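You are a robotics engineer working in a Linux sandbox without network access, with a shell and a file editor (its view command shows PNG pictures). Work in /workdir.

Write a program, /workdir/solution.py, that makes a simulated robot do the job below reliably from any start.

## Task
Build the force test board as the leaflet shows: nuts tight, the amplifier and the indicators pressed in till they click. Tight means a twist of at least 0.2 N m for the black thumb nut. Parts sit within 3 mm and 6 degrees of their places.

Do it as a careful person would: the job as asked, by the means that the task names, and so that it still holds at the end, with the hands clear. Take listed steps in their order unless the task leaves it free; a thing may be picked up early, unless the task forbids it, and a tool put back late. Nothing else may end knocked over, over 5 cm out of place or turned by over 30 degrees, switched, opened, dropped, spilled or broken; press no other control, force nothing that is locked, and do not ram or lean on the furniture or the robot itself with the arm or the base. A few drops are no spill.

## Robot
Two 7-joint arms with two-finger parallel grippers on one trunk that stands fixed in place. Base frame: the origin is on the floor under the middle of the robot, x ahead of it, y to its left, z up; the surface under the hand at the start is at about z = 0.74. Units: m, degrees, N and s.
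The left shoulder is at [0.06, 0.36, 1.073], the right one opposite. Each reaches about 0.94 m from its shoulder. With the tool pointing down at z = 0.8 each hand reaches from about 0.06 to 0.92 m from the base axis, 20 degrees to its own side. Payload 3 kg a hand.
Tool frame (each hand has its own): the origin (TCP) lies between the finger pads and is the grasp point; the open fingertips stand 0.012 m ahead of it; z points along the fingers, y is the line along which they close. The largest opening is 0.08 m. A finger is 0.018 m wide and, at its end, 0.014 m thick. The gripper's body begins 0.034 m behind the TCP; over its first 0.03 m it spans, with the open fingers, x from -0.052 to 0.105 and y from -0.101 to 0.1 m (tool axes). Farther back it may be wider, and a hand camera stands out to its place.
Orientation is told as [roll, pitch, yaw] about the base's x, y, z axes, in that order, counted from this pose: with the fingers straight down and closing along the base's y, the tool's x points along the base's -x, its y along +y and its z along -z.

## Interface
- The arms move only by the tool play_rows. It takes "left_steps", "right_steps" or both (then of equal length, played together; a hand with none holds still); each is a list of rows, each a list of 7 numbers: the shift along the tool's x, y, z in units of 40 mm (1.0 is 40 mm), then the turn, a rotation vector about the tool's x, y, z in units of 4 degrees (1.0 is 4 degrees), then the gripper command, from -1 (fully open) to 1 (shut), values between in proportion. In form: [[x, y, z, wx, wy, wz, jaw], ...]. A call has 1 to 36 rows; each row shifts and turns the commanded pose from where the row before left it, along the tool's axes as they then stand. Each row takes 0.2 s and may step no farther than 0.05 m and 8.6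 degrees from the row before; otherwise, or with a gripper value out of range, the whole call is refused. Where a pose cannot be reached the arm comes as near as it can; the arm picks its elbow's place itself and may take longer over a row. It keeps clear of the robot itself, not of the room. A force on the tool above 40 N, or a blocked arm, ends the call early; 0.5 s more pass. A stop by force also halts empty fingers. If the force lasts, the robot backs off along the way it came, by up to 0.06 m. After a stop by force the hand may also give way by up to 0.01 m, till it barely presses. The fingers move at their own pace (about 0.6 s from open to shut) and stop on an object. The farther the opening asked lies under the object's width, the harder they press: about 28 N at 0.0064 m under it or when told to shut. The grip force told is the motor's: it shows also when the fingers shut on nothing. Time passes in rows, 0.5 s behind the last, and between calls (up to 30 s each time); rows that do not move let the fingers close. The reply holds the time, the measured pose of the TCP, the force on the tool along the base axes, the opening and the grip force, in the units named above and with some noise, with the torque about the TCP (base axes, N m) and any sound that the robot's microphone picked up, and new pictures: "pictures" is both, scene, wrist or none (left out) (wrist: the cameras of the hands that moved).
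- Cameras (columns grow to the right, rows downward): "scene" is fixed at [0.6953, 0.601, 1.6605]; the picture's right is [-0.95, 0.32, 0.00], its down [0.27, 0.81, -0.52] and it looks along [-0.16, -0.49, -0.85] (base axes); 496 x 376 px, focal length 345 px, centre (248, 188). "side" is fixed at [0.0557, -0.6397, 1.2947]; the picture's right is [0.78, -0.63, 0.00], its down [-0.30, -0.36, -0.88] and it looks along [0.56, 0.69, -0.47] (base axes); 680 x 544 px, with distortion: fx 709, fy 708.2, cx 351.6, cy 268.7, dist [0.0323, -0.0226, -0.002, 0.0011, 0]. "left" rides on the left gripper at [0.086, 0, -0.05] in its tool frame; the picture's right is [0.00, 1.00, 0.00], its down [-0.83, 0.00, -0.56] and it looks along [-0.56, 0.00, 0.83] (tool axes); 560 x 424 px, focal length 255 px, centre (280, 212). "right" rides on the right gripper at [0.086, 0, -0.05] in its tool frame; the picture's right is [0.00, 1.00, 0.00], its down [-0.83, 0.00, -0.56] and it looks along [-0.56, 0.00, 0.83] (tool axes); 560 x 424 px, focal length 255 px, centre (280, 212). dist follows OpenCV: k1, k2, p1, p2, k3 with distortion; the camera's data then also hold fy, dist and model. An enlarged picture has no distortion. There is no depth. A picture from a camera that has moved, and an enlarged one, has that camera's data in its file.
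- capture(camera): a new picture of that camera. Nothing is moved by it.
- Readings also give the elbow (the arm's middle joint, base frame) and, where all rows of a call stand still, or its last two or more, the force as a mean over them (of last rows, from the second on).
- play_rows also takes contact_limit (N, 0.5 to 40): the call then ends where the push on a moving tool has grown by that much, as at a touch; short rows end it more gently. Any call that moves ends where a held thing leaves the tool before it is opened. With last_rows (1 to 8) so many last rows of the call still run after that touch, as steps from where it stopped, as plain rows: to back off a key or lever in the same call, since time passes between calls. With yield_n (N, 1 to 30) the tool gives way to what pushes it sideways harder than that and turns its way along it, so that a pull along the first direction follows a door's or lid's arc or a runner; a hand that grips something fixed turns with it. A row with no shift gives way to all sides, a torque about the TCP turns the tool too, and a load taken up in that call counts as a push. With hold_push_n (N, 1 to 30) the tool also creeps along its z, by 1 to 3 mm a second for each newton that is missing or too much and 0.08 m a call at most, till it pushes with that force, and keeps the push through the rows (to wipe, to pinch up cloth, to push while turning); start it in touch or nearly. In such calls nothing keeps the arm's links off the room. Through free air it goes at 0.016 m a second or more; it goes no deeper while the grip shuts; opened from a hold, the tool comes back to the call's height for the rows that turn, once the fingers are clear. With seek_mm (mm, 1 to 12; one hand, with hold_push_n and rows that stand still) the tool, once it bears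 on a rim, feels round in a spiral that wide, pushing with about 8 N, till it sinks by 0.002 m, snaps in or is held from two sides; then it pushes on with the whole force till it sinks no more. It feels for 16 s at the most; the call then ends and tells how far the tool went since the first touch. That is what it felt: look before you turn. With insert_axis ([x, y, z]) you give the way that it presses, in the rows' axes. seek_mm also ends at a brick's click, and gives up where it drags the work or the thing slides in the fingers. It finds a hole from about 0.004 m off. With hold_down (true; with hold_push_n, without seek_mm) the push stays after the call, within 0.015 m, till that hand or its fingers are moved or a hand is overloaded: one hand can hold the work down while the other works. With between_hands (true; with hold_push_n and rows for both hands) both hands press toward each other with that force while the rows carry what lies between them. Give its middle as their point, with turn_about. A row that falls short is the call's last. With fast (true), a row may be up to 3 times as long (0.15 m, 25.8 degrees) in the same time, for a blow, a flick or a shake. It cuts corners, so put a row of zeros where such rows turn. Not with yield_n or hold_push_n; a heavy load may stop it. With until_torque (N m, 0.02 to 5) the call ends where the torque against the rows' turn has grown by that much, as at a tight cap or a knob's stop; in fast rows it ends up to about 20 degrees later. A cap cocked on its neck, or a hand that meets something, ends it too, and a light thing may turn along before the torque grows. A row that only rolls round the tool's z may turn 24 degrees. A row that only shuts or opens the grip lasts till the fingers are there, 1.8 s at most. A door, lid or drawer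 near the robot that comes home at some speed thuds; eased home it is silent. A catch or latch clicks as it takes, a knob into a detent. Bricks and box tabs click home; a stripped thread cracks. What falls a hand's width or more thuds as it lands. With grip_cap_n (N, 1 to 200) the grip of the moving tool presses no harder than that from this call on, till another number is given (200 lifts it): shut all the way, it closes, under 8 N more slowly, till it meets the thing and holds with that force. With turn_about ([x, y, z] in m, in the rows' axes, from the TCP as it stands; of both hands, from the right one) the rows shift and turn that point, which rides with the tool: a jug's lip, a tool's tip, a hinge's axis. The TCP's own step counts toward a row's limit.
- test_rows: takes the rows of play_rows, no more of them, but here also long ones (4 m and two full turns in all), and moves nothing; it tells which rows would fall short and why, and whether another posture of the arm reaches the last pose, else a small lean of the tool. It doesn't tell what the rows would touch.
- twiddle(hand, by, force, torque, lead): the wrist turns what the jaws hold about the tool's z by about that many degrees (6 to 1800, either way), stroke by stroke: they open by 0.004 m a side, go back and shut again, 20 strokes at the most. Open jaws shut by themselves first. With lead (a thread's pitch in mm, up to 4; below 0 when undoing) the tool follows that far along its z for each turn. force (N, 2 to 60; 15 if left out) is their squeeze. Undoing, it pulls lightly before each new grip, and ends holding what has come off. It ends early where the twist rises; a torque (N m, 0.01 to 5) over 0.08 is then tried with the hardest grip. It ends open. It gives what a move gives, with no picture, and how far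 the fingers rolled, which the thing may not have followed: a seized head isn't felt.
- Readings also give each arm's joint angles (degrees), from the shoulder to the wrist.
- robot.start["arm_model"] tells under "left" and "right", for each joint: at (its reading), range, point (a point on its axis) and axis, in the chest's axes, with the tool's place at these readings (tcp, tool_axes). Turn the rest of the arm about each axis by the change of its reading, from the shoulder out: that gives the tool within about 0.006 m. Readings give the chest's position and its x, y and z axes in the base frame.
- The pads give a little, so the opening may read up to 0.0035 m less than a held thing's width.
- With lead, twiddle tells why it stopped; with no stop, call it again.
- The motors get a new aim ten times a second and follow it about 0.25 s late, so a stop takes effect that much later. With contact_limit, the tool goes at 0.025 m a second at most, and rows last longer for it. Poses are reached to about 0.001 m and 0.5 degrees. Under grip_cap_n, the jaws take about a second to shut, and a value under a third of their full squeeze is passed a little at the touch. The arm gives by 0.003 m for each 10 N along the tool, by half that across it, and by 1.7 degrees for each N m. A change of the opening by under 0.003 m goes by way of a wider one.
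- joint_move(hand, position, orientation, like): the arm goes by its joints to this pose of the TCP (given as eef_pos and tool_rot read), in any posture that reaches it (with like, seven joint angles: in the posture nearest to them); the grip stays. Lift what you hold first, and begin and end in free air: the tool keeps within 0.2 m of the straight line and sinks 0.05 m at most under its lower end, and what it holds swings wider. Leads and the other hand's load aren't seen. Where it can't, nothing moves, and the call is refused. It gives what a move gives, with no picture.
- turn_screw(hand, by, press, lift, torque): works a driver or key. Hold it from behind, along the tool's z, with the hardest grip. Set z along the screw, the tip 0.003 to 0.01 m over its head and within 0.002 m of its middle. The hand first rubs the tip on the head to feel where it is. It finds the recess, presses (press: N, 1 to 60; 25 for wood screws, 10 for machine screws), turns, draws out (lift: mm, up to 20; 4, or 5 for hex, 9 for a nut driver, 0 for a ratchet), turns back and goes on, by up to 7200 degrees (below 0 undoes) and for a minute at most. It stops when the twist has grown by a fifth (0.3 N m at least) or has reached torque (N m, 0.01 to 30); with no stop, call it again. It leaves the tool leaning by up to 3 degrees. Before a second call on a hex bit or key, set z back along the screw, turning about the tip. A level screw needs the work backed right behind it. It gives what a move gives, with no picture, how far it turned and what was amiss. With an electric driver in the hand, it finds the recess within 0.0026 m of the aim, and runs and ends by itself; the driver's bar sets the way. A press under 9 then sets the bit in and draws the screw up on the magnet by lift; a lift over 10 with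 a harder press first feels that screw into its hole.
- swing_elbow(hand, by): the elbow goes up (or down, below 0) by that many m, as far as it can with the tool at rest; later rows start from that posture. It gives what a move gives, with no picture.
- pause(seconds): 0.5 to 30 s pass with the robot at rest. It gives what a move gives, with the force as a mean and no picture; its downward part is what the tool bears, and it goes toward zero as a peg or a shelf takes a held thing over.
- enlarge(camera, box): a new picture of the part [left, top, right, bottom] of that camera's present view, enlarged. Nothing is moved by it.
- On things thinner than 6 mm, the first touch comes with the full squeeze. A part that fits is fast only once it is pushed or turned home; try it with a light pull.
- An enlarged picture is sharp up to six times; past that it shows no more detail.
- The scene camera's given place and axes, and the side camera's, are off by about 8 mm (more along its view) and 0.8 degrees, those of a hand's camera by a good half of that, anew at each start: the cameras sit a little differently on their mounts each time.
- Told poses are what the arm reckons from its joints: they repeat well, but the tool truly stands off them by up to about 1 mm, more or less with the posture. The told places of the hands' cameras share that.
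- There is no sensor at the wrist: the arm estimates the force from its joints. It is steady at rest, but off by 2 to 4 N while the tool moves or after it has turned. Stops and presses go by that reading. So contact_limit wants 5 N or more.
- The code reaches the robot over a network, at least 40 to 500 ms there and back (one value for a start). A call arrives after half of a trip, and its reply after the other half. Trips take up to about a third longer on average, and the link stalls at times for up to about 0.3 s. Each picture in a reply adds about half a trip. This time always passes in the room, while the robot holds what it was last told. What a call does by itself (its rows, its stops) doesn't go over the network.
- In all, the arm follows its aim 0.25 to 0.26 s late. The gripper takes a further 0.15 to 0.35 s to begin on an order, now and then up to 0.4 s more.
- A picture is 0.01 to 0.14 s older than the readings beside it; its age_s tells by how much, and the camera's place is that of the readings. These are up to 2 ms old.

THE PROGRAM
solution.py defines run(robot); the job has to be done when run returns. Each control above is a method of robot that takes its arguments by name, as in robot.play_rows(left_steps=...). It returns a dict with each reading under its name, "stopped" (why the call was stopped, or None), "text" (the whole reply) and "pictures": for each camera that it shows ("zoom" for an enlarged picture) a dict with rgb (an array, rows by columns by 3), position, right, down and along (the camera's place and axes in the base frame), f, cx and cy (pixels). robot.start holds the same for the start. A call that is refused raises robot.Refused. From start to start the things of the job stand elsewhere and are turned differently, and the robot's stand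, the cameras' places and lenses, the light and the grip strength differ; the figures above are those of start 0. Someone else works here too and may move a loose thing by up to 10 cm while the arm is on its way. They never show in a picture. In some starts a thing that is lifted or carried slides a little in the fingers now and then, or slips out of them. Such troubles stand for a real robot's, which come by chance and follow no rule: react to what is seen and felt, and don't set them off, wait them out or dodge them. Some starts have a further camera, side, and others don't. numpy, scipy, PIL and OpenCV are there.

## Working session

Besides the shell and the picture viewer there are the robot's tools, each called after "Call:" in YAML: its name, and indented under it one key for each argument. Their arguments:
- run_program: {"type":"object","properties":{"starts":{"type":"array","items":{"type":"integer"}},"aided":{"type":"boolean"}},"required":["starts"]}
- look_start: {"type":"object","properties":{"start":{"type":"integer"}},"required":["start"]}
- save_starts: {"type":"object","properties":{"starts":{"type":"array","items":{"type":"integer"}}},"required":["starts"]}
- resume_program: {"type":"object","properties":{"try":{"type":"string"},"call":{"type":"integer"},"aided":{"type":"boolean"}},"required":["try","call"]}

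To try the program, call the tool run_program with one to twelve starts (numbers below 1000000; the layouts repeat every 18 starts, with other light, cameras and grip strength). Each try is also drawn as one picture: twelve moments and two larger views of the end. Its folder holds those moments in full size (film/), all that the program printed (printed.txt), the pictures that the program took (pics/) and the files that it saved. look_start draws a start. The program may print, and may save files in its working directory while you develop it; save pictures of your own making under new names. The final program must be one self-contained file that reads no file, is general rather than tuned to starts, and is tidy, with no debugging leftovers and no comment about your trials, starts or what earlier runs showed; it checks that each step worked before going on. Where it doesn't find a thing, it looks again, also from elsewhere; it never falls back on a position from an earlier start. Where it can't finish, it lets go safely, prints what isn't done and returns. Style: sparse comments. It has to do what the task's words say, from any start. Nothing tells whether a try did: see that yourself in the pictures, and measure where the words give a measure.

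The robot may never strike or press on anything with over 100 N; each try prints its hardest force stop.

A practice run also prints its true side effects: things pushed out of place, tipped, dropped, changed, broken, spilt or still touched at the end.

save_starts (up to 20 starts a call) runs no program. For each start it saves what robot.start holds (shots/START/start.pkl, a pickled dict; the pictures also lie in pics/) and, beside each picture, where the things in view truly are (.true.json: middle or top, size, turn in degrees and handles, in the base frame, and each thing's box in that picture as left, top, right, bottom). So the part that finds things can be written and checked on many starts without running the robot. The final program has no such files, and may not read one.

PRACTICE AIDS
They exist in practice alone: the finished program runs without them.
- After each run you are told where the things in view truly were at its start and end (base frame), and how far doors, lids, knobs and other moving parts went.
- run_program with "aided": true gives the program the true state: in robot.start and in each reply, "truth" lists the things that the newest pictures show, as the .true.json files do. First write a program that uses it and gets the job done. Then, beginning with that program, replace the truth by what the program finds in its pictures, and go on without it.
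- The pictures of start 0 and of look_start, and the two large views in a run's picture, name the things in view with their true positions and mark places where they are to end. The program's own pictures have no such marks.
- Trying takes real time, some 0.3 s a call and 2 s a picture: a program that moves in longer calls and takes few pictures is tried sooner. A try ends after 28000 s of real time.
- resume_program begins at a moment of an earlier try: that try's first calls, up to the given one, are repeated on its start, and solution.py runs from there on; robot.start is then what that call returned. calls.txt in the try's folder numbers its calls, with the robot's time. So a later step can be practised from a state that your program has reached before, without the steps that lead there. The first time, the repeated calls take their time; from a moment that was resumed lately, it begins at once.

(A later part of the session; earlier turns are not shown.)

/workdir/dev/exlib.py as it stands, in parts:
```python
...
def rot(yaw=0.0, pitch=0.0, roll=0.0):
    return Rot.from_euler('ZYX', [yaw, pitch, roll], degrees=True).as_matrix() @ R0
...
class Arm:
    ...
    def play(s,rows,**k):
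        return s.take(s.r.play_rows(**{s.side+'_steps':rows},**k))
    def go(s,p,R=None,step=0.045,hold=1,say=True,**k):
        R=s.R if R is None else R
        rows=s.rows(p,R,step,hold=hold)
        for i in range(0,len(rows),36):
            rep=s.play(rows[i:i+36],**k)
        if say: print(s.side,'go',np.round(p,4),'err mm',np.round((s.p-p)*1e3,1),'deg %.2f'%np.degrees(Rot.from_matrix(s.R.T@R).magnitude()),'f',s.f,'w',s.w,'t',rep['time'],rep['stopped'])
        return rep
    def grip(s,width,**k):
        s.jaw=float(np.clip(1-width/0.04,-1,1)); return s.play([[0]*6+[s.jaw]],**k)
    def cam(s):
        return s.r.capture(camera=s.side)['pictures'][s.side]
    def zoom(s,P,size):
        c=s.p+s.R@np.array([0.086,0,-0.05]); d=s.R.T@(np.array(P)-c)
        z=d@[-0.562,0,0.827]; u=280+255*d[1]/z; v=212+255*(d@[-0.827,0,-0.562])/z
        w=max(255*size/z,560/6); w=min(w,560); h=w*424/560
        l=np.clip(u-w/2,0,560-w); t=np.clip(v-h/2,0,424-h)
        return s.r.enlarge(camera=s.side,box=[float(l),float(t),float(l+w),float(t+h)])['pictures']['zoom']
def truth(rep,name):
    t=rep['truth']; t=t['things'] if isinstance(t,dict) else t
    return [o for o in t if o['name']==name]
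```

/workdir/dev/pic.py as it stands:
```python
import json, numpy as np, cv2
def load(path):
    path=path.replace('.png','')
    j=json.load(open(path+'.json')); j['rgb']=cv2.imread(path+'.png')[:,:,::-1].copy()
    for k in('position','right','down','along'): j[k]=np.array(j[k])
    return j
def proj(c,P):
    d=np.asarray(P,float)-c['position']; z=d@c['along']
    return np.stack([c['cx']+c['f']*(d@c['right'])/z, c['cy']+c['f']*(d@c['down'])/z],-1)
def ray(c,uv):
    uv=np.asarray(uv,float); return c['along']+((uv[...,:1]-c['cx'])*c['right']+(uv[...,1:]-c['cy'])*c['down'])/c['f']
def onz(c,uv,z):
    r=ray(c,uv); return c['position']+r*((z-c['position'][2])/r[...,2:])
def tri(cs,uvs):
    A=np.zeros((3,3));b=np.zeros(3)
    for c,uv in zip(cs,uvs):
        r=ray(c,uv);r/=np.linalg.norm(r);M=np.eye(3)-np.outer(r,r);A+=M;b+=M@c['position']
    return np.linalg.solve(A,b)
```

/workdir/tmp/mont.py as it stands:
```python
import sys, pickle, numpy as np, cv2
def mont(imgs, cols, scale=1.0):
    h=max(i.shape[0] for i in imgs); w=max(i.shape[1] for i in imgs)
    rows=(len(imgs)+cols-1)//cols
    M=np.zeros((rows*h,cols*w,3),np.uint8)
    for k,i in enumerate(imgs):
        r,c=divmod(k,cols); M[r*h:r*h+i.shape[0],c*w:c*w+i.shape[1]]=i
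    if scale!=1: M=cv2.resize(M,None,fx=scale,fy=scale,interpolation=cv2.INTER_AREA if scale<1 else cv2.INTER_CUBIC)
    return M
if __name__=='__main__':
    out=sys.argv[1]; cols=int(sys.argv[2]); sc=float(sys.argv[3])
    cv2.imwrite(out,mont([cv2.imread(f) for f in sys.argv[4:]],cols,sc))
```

View /workdir/tmp/m.png

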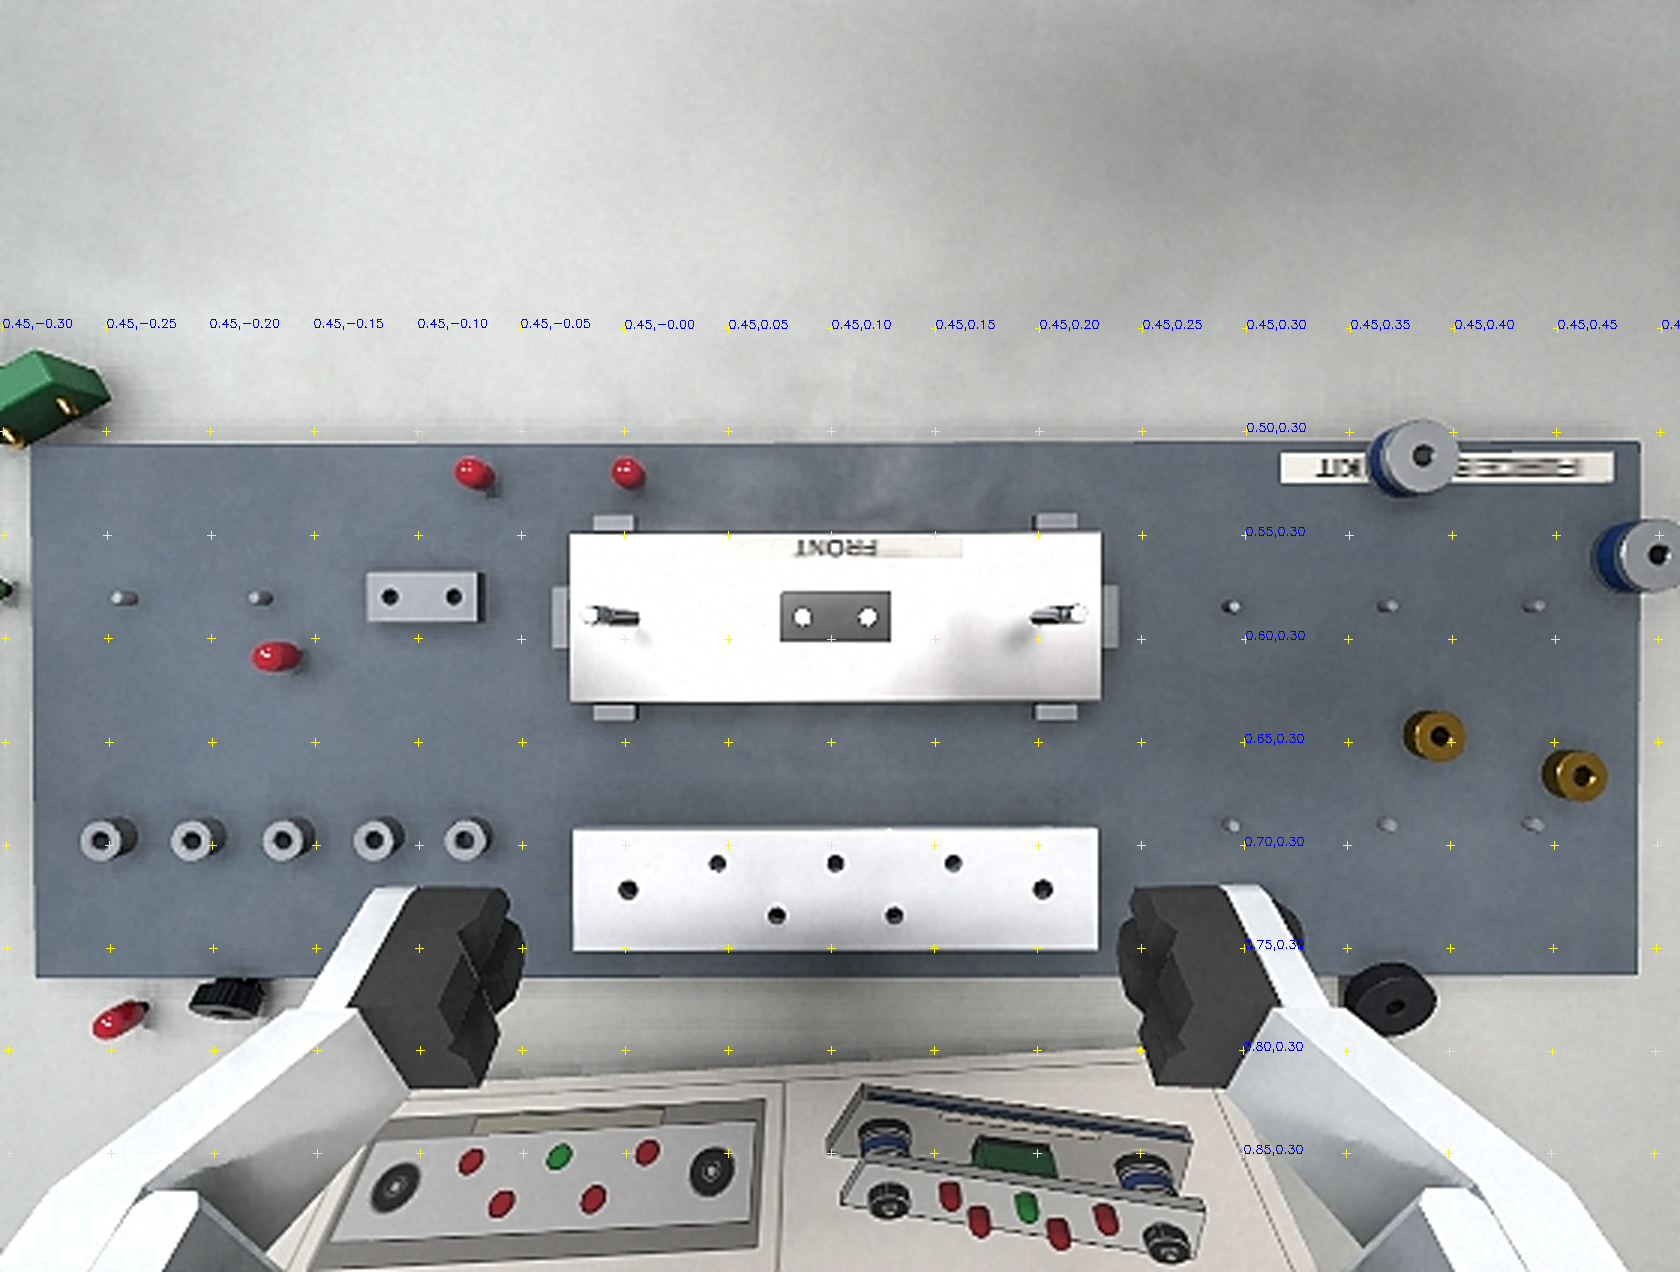

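```bash
cd /workdir; cat > dev/ex2.py <<'E'
def szoom(robot,P,size):
    c=robot.start['pictures']['side']; d=np.array(P)-c['position']; z=d@c['along']
    u=c['cx']+c['f']*(d@c['right'])/z; v=c['cy']+c['f']*(d@c['down'])/z
    w=max(c['f']*size/z,680/6); h=w*0.8
    l=np.clip(u-w/2,0,680-w); t=np.clip(v-h/2,0,544-h)
    return robot.enlarge(camera='side',box=[float(l),float(t),float(l+w),float(t+h)])
def facing(robot,P,axis):
    c=robot.start['pictures']['side']; d=np.array(P)-c['position']; d/=np.linalg.norm(d)
    z=np.array([0,0,-1.0]); z-=d*(z@d); z/=np.linalg.norm(z)
    if axis=='y': return np.column_stack([np.cross(d,z),d,z])
    return np.column_stack([-d,np.cross(z,-d),z])
def run(robot):
    L,Rr=Arm(robot,'left'),Arm(robot,'right')
    c=robot.start['pictures']['side']; print(c['position'],c['along'])
    L.go([0.45,0.5,1.1],rot())
    P=np.array([0.45,-0.12,0.98]); S={}
    for ax in 'yx':
        Rr.go(P,facing(robot,P,ax)); S[ax]=(Rr.p,Rr.R)
        szoom(robot,P+[0,0,0.06],0.32); szoom(robot,P,0.1)
    Rr.go(P,rot(0))
    T=robot.start
    def show(o,yaw,dz,w):
        p=np.array(o['centre'])
        Rr.grip(w)
        Rr.go([p[0],p[1],0.9],rot(yaw)); Rr.go(p+[0,0,dz],step=0.02); Rr.grip(0); print(o['name'],Rr.w,Rr.rep['right_finger_force'])
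        Rr.go([p[0],p[1],0.9]); Rr.zoom(Rr.p,0.06)
        Rr.go(P,facing(robot,P,'y')); szoom(robot,P,0.08); S[o['name']]=(Rr.p,Rr.R)
        Rr.go([p[0],p[1],0.9],rot(yaw)); Rr.go(p+[0,0,dz],step=0.02); Rr.grip(w); Rr.go([p[0],p[1],0.9])
    o=truth(T,'green amplifier')[0]; show(o,o['yaw'],0.012,0.05)
    show(truth(T,'green indicator')[0],0,0.006,0.03)
    show(truth(T,'black thumb nut')[0],0,0.007,0.05)
    pickle.dump(S,open('S.pkl','wb'))
E
cat dev/exlib.py dev/ex2.py > solution.py
```

```text
(no output)
```

Call:
run_program:
  starts: [3]
  aided: true

```text
start 3: the program ran to its end; ended at 76 s after 44 calls; force stops 2, the hardest at 40 N; side effects: none; picture: runs/005_start3/film.png
truly, at the start (base frame, m): rubber damper middle [0.542, 0.353, 0.751], turned -177.0 degrees; load cell middle [0.631, 0.294, 0.758], turned 14.0 degrees; brass spacer middle [0.673, 0.364, 0.754], turned -108.0 degrees; rubber damper middle [0.784, 0.39, 0.755], turned -151.0 degrees; load cell middle [0.537, 0.09, 0.748], turned 38.0 degrees; brass spacer middle [0.76, 0.453, 0.75], turned 135.0 degrees; white lamp panel middle [0.765, 0.055, 0.766], turned -90.0 degrees; black thumb nut middle [0.78, -0.268, 0.757], turned 80.0 degrees; black thumb nut middle [0.809, -0.331, 0.757], turned 65.0 degrees; green amplifier middle [0.589, -0.178, 0.762], turned -86.0 degrees; red indicator middle [0.713, -0.04, 0.761], turned 146.0 degrees; red indicator middle [0.693, -0.223, 0.761], turned -143.0 degrees; green indicator middle [0.672, -0.162, 0.761], turned -99.0 degrees; red indicator middle [0.702, -0.003, 0.761], turned 176.0 degrees; red indicator middle [0.827, -0.179, 0.751], turned -136.0 degrees; force board base middle [0.64, 0.055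, 0.786], turned -90.0 degrees
truly, at the end (base frame, m): rubber damper middle [0.542, 0.353, 0.751], turned -177.0 degrees; load cell middle [0.631, 0.294, 0.758], turned 14.0 degrees; brass spacer middle [0.673, 0.364, 0.754], turned -108.0 degrees; rubber damper middle [0.784, 0.39, 0.755], turned -151.0 degrees; load cell middle [0.537, 0.09, 0.748], turned 38.0 degrees; brass spacer middle [0.76, 0.453, 0.75], turned 135.0 degrees; white lamp panel middle [0.765, 0.055, 0.766], turned -90.0 degrees; black thumb nut middle [0.779, -0.252, 0.757], turned 83.0 degrees; black thumb nut middle [0.809, -0.331, 0.757], turned 65.0 degrees; green amplifier middle [0.589, -0.178, 0.762], turned -86.0 degrees; red indicator middle [0.713, -0.04, 0.761], turned 146.0 degrees; red indicator middle [0.693, -0.223, 0.761], turned -143.0 degrees; green indicator middle [0.672, -0.161, 0.761], turned -99.0 degrees; red indicator middle [0.702, -0.003, 0.761], turned 176.0 degrees; red indicator middle [0.827, -0.179, 0.751], turned -136.0 degrees; force board leaflet middle [0.957, 0.0, 0.873], turned -89.0 degrees
45 -0.12  0.98] err mm [ 0.3 -0.2  0.6] deg 0.14 f [ 0.5 -0.1 -0.9] w 0.0801 t 12.1 None
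right go [ 0.589 -0.178  0.9  ] err mm [-0.3 -0.2 -0.1] deg 0.22 f [0.7 0.4 2.8] w 0.0501 t 16.8 None
right go [ 0.589 -0.178  0.774] err mm [-0.1 -0.3 -0.3] deg 0.00 f [-1.1 -1.7  2.6] w 0.0501 t 19.2 None
green amplifier 0.0294 29.5
right go [ 0.589 -0.178  0.9  ] err mm [-0.3  0.1 -0.1] deg 0.00 f [-0.7  1.1  2.5] w 0.0294 t 22.7 None
right go [ 0.45 -0.12  0.98] err mm [ 0.3  0.5 -0.3] deg 0.18 f [ 2.4 -1.2 -2.7] w 0.0294 t 26.3 None
right go [ 0.589 -0.178  0.9  ] err mm [ 0.1 -0.4 -0.7] deg 0.44 f [0.4 0.8 3.4] w 0.0294 t 30.0 None
right go [ 0.589 -0.178  0.774] err mm [ 0.4 -0.2  0.6] deg 0.10 f [-1.1  0.6  3.1] w 0.0294 t 32.4 None
right go [ 0.589 -0.178  0.9  ] err mm [0.6 0.  0.2] deg 0.00 f [ 0.1 -0.6  1.2] w 0.0504 t 35.4 None
right go [ 0.672 -0.162  0.9  ] err mm [-0.1  0.2 -0.4] deg 0.33 f [-0.3 -1.8 -0.6] w 0.0303 t 39.8 None
right go [ 0.672 -0.162  0.767] err mm [ 0.6 -0.7  0.6] deg 0.10 f [ 0.5 -1.5 -1.1] w 0.0303 t 42.2 None
green indicator 0.0132 30.5
right go [ 0.672 -0.162  0.9  ] err mm [-0.5  0.2 -0.1] deg 0.00 f [-0.2 -1.5 -0.5] w 0.0132 t 45.2 None
right go [ 0.45 -0.12  0.98] err mm [-0.7 -0.8 -0.3] deg 0.36 f [ 2.  -1.5 -1.4] w 0.0132 t 47.8 None
right go [ 0.672 -0.162  0.9  ] err mm [-0.5  0.3 -1.4] deg 0.22 f [ 1.5 -0.5 -1.2] w 0.0132 t 50.5 None
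right go [ 0.672 -0.162  0.767] err mm [0.  1.  0.3] deg 0.32 f [ 2.4 -0.5  1.1] w 0.0132 t 52.9 None
right go [ 0.672 -0.162  0.9  ] err mm [ 0.9 -0.2 -0.1] deg 0.10 f [ 0.8 -1.5 -0.5] w 0.0303 t 55.7 None
right go [ 0.78  -0.268  0.9  ] err mm [-0.5 -0.5 -0.9] deg 0.22 f [ 0.8  0.1 -1.3] w 0.0501 t 58.7 None
right go [ 0.78  -0.268  0.764] err mm [ 1.4  0.4 12. ] deg 0.95 f [-6.7 -0.1 18.9] w 0.0501 t 61.1 None
black thumb nut 0.0078 3.5
right go [ 0.78  -0.268  0.9  ] err mm [-0.4  0.  -0.7] deg 0.10 f [ 2.9 -1.   0.1] w 0.0 t 64.1 None
right go [ 0.45 -0.12  0.98] err mm [ 0.2 -1.8  0.6] deg 0.36 f [ 1.6 -1.3 -0.2] w 0.0 t 67.3 None
right go [ 0.78  -0.268  0.9  ] err mm [-1.1 -1.2 -1.1] deg 0.36 f [ 1.  -1.2 -1.6] w 0.0 t 70.6 None
right go [ 0.78  -0.268  0.764] err mm [ 1.8  1.5 12.6] deg 0.30 f [1.4 0.7 0.3] w 0.0141 t 72.9 stopped in row 8 (right hand): the force on the tool passed its limit at 40 N (the readings are from after the stop); the commanded pose is now the measured one
right go [ 0.78  -0.268  0.9  ] err mm [ 0.7 -0.1  0.4] deg 0.32 f [ 1.8 -0.7  0.2] w 0.0495 t 76.3 None
```

```bash
cd /workdir; ls runs/*start3; P=$(ls -d runs/*start3|tail -1)/pics; ls $P/*zoom.png; python3 tmp/mont.py tmp/m.png 4 0.75 $P/*zoom.png
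```

```text
S.pkl
calls.txt
film
film.png
pics
printed.txt
solution.py
runs/005_start3/pics/003_zoom.png
runs/005_start3/pics/004_zoom.png
runs/005_start3/pics/007_zoom.png
runs/005_start3/pics/008_zoom.png
runs/005_start3/pics/017_zoom.png
runs/005_start3/pics/020_zoom.png
runs/005_start3/pics/033_zoom.png
runs/005_start3/pics/035_zoom.png
runs/005_start3/pics/048_zoom.png
runs/005_start3/pics/051_zoom.png
```

View /workdir/tmp/m.png

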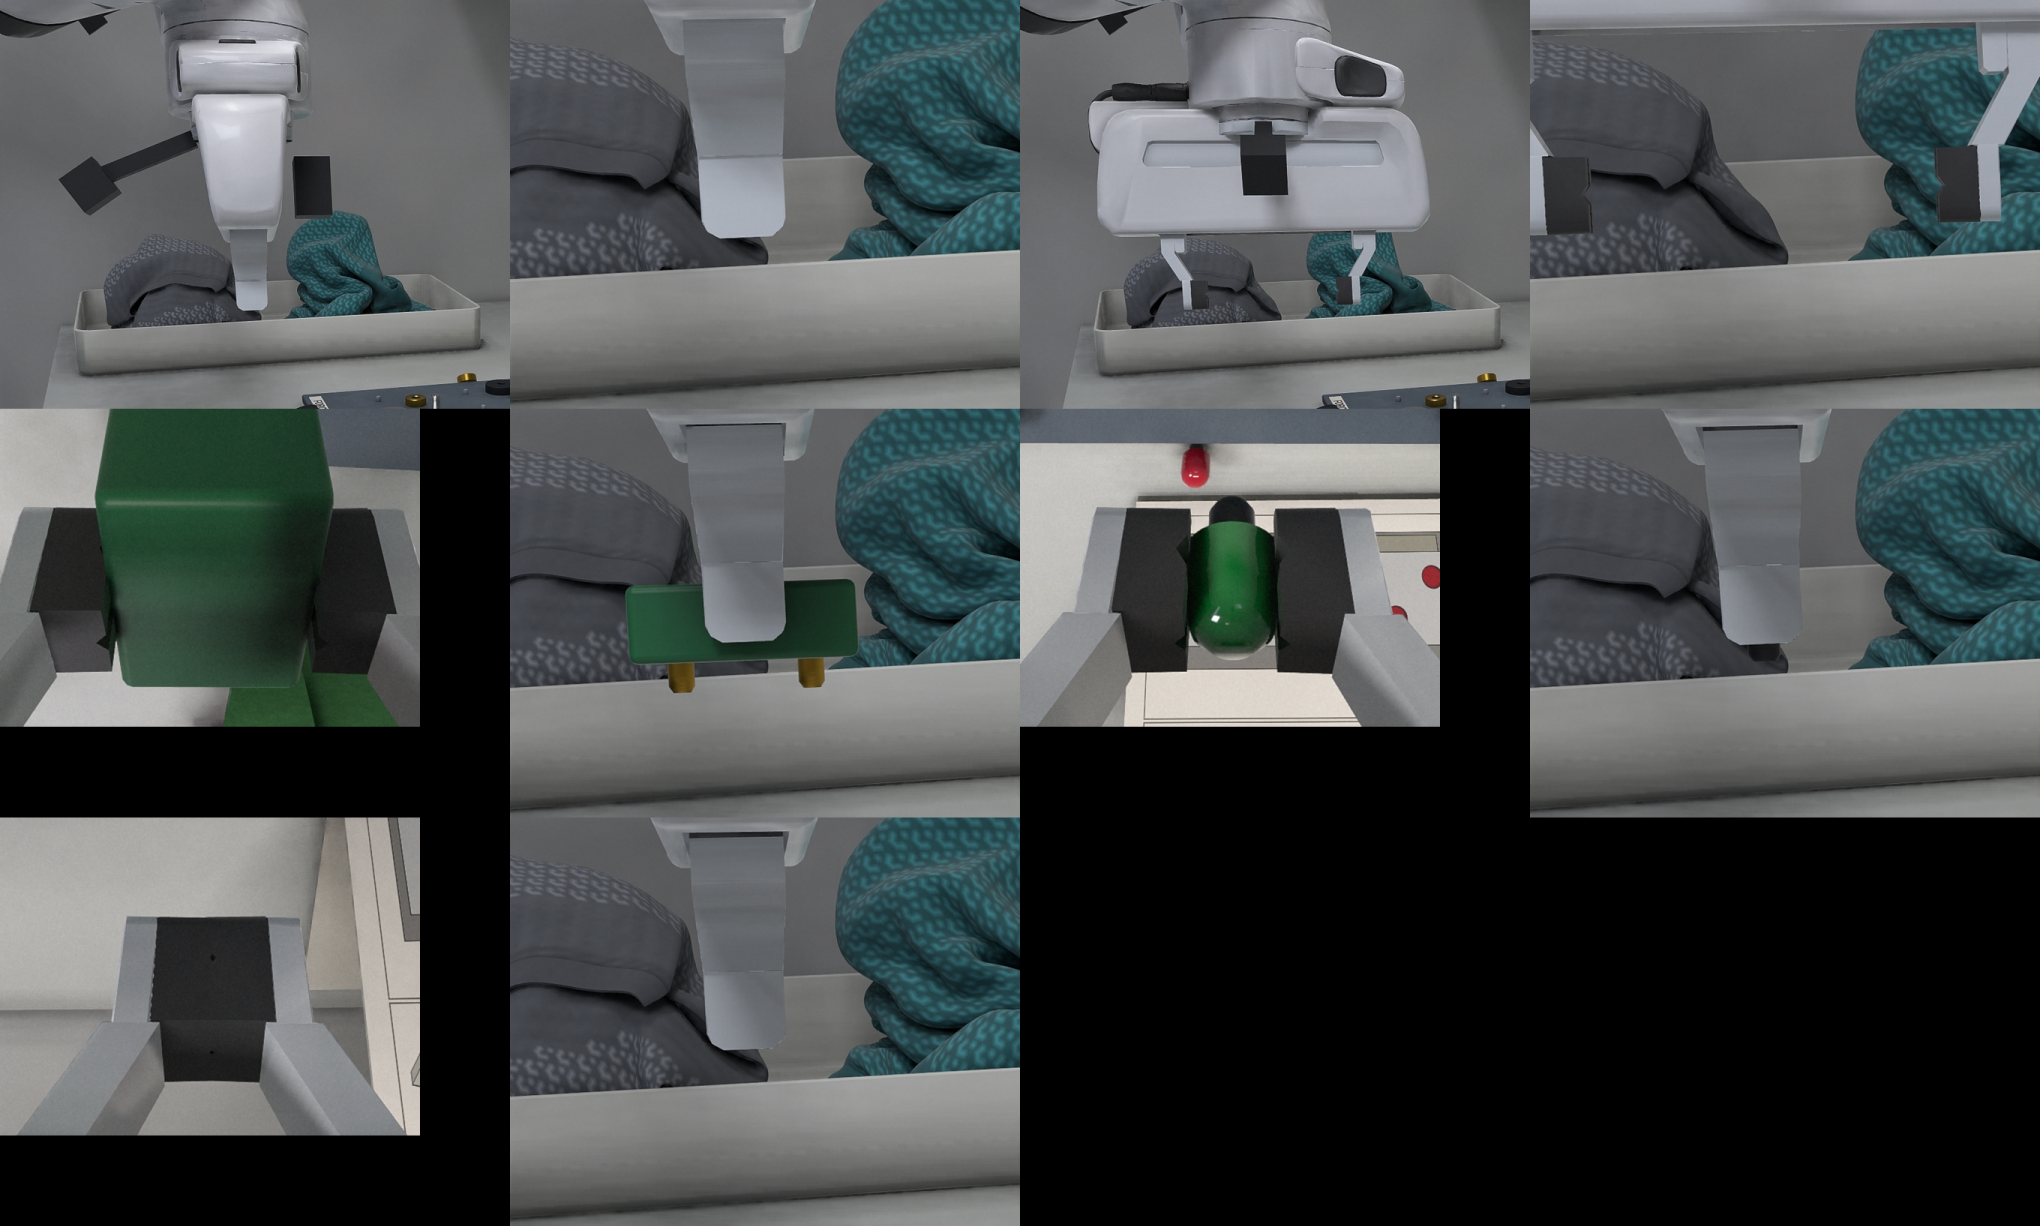

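```bash
cd /workdir; python3 - <<'E'
import sys,pickle; sys.path.insert(0,'dev'); sys.path.insert(0,'tmp')
from pic import *; from mont import mont
P='runs/005_start3/'; S=pickle.load(open(P+'S.pkl','rb'))
def rect(name,key,ax,half,zr,ppm,off=(0,0),grid=10):
    c=load(P+'pics/'+name); p,R=S[key]
    a=np.arange(-half,half,1/ppm)/1e3; z=np.arange(zr[0],zr[1],1/ppm)/1e3
    A,Z=np.meshgrid(a+off[0]/1e3,z+off[1]/1e3); W=p+A[...,None]*R[:,ax]+Z[...,None]*R[:,2]
    uv=proj(c,W).astype(np.float32); im=cv2.remap(c['rgb'][:,:,::-1],uv[...,0],uv[...,1],cv2.INTER_CUBIC)
    for g in range(-200,200,grid):
        col=(0,0,255) if g==0 else (0,200,200)
        u=int((g+half)*ppm); v=int((g-zr[0])*ppm)
        im[::4,u:u+1]=col if 0<=u<im.shape[1] else im[::4,u:u+1]
        if 0<=v<im.shape[0]: im[v,::4]=col
        if g%(2*grid)==0: cv2.putText(im,str(g),(u,12),0,.4,(255,255,255)); cv2.putText(im,str(g),(0,v),0,.4,(255,255,255))
    return im
ims=[rect('003_zoom','y',0,130,(-170,30),3.4),rect('007_zoom','x',1,130,(-170,30),3.4),rect('020_zoom','green amplifier',0,44,(-38,30),10,grid=5),rect('008_zoom','x',1,55,(-55,30),8,grid=5)]
cv2.imwrite('tmp/m.png',mont(ims,2))
E
```

```text
(no output)
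```

View /workdir/tmp/m.png

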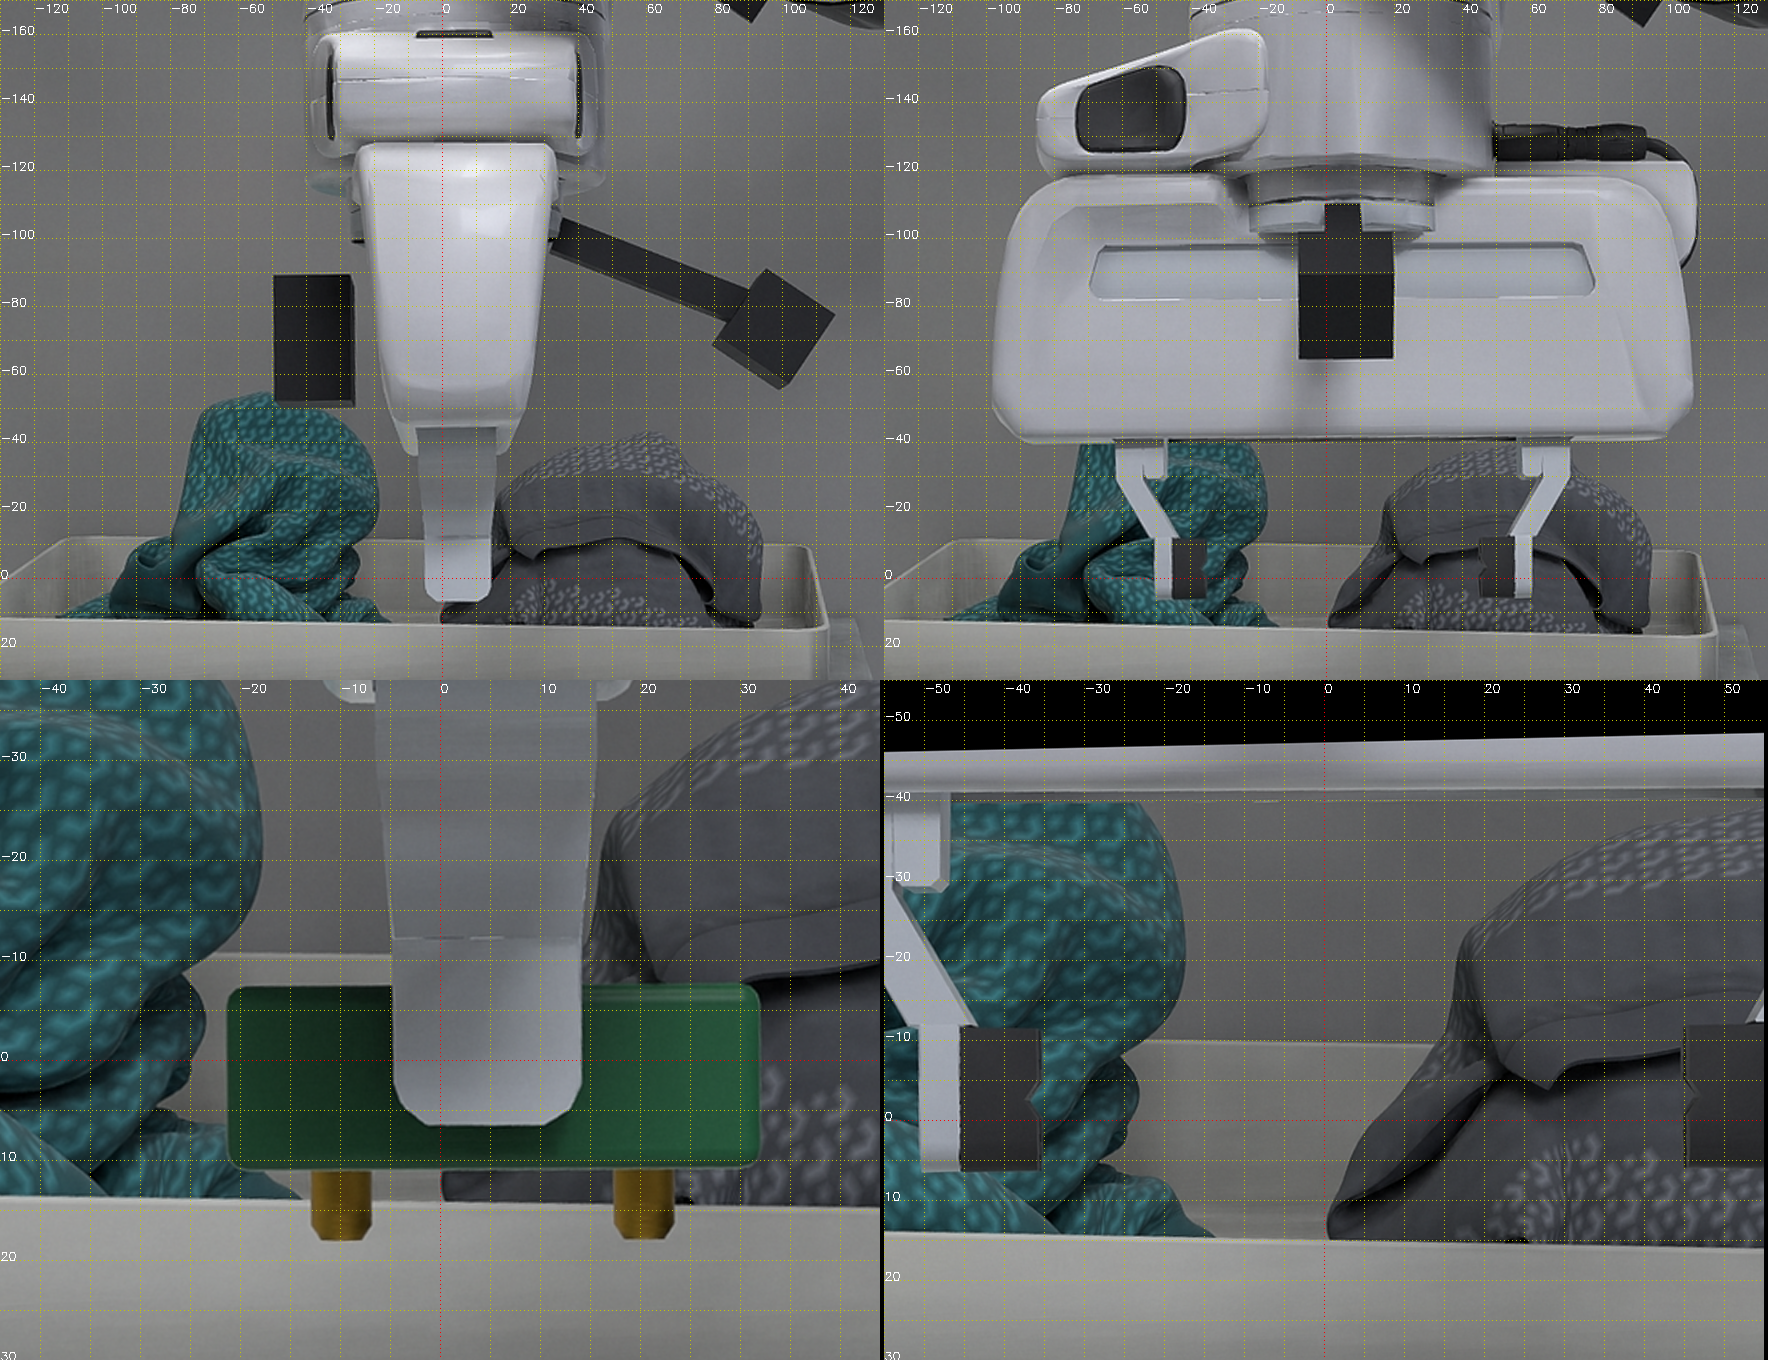

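```bash
cd /workdir
cat > dev/ex3.py <<'E'
import builtins
F=open('log.txt','w')
def print(*a): builtins.print(*a,file=F,flush=True)
def say(rep): 
    print('   >>',[l for l in rep['text'].split('\n') if not l.startswith(('left_','right_','chest','time','left j','right j'))])
def fine(A,p,R=None):
    R=A.R if R is None else R
    A.go(p,R)
    A.go(p,R)
def fresh(robot,A,name,near):
    rep=robot.capture(camera=A.side)
    return min(truth(rep,name),key=lambda o:np.linalg.norm(np.array(o['centre'])-near))
def pick(robot,A,o,yaw,dz,w):
    p=np.array(o['centre']); A.jaw=1-w/0.04
    A.go([A.p[0],A.p[1],0.9],say=False);A.go([p[0],p[1],0.9],rot(yaw),say=False);A.go([p[0],p[1],0.84],say=False)
    o=fresh(robot,A,o['name'],p); p=np.array(o['centre']); print('PICK',o)
    A.go(p+[0,0,dz],rot(yaw),step=0.02); A.grip(0); print(o['name'],A.w)
    off=A.p-p
    A.go([p[0],p[1],0.88],say=False); A.zoom(A.p-[0,0,0.006],0.06)
    return off
def run(robot):
    L,Rr=Arm(robot,'left'),Arm(robot,'right'); T=robot.start
    B=np.array(truth(T,'force board base')[0]['centre']); B[2]=0
    for i in range(6):
        Rr.play([[0.0075,0.0075,0.0075,0,0,0.05,-1]]); print(Rr.p,Rr.rep['right_tool_rot'])
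    L.go([0.5,0.45,0.95],rot())
    o=truth(T,'green amplifier')[0]
    pick(robot,Rr,o,o['yaw']-180,0.012,0.06)
    fine(Rr,B+[0,0,0.80],rot(-90))
    say(Rr.go(B+[0,0,0.775],step=0.003,contact_limit=8))
    say(Rr.play([[0]*6+[1]]*3,hold_push_n=25,seek_mm=4)); print(Rr.p,Rr.f)
    Rr.grip(0.05); Rr.go(B+[0,0,0.9],pictures='wrist')
    Rr.go([0.5,-0.25,0.95],rot())
    for name,h,zend in (('rubber damper',0.01,0.789),('load cell',0.016,0.789),('brass spacer',0.009,0.80)):
        for o,s in zip(truth(T,name),(1,-1)):
            off=pick(robot,L,o,0,0.013-h/2,0.06)
            S=B+[0,s*0.095,0]
            L.go(S+[0,0,0.88],rot(),say=False)
            fine(L,S+[0,0,0.84]+off*[1,1,0],rot())
            L.zoom(L.p-[0,0,0.012],0.06)
            say(L.go(S+[0,0,zend+0.003]+off*[1,1,0],step=0.004,contact_limit=8))
            if L.rep['stopped'] and L.p[2]>0.82:
                say(L.play([[0]*6+[1]]*3,hold_push_n=8,seek_mm=4)); print(L.p,L.f)
                say(L.go([L.p[0],L.p[1],zend+0.003],step=0.004,contact_limit=8))
            say(L.grip(0.055)); L.go(S+[0,0,0.88])
            print(fresh(robot,L,name,S+[0,0,0.77]))
    o=truth(T,'white lamp panel')[0]
    off=pick(robot,L,o,90,0.007,0.075)
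    fine(L,B+[0,0,0.84]+off*[1,1,0],rot(90)); L.cam()
    say(L.go(B+[0,0,0.803]+off*[1,1,0],step=0.004,contact_limit=8))
    L.grip(0.075); L.go(B+[0,0,0.9],pictures='wrist')
    L.go([0.5,0.45,0.95],rot())
    print(robot.capture(camera='scene')['truth'])
E
cat dev/exlib.py dev/ex3.py > solution.py
```

```text
(no output)
```

Call:
run_program:
  starts: [14]
  aided: true

```text
start 14: the program ran to its end; ended at 231 s after 147 calls; force stops 5, the hardest at 40 N; side effects: none; picture: runs/006_start14/film.png
truly, at the start (base frame, m): rubber damper middle [0.512, -0.016, 0.745], turned 76.0 degrees; load cell middle [0.581, 0.447, 0.758], turned 130.0 degrees; brass spacer middle [0.831, 0.432, 0.744], turned -15.0 degrees; rubber damper middle [0.671, 0.385, 0.755], turned 154.0 degrees; load cell middle [0.536, 0.272, 0.748], turned 71.0 degrees; brass spacer middle [0.67, 0.472, 0.754], turned 103.0 degrees; white lamp panel middle [0.765, 0.105, 0.766], turned -90.0 degrees; black thumb nut middle [0.539, 0.122, 0.747], turned -143.0 degrees; black thumb nut middle [0.639, -0.336, 0.747], turned 86.0 degrees; green amplifier middle [0.548, -0.299, 0.752], turned 133.0 degrees; red indicator middle [0.689, -0.252, 0.761], turned 149.0 degrees; red indicator middle [0.712, 0.045, 0.761], turned -9.0 degrees; green indicator middle [0.691, -0.334, 0.751], turned -177.0 degrees; red indicator middle [0.829, -0.239, 0.751], turned 10.0 degrees; red indicator middle [0.797, -0.264, 0.761], turned -2.0 degrees; force board base middle [0.64, 0.105, 0.786], turned -90.0 degrees
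truly, at the end (base frame, m): rubber damper middle [0.64, 0.201, 0.767], turned 77.0 degrees; load cell middle [0.639, 0.202, 0.78], turned 130.0 degrees; brass spacer middle [0.64, 0.202, 0.792], turned -14.0 degrees; rubber damper middle [0.641, 0.011, 0.795], turned 155.0 degrees; load cell middle [0.512, 0.349, 0.748], turned 60.0 degrees; brass spacer middle [0.641, 0.011, 0.805], turned 104.0 degrees; white lamp panel middle [0.64, 0.104, 0.827], turned -90.0 degrees; black thumb nut middle [0.539, 0.122, 0.747], turned -143.0 degrees; black thumb nut middle [0.639, -0.336, 0.747], turned 86.0 degrees; green amplifier middle [0.624, -0.006, 0.774], turned 101.0 degrees; red indicator middle [0.689, -0.251, 0.761], turned 150.0 degrees; red indicator middle [0.712, 0.046, 0.761], turned -9.0 degrees; green indicator middle [0.691, -0.334, 0.751], turned -177.0 degrees; red indicator middle [0.829, -0.239, 0.751], turned 10.0 degrees; red indicator middle [0.797, -0.263, 0.761], turned -2.0 degrees; force board base middle [0.64, 0.107, 0.786], turned -90.0 degrees
```

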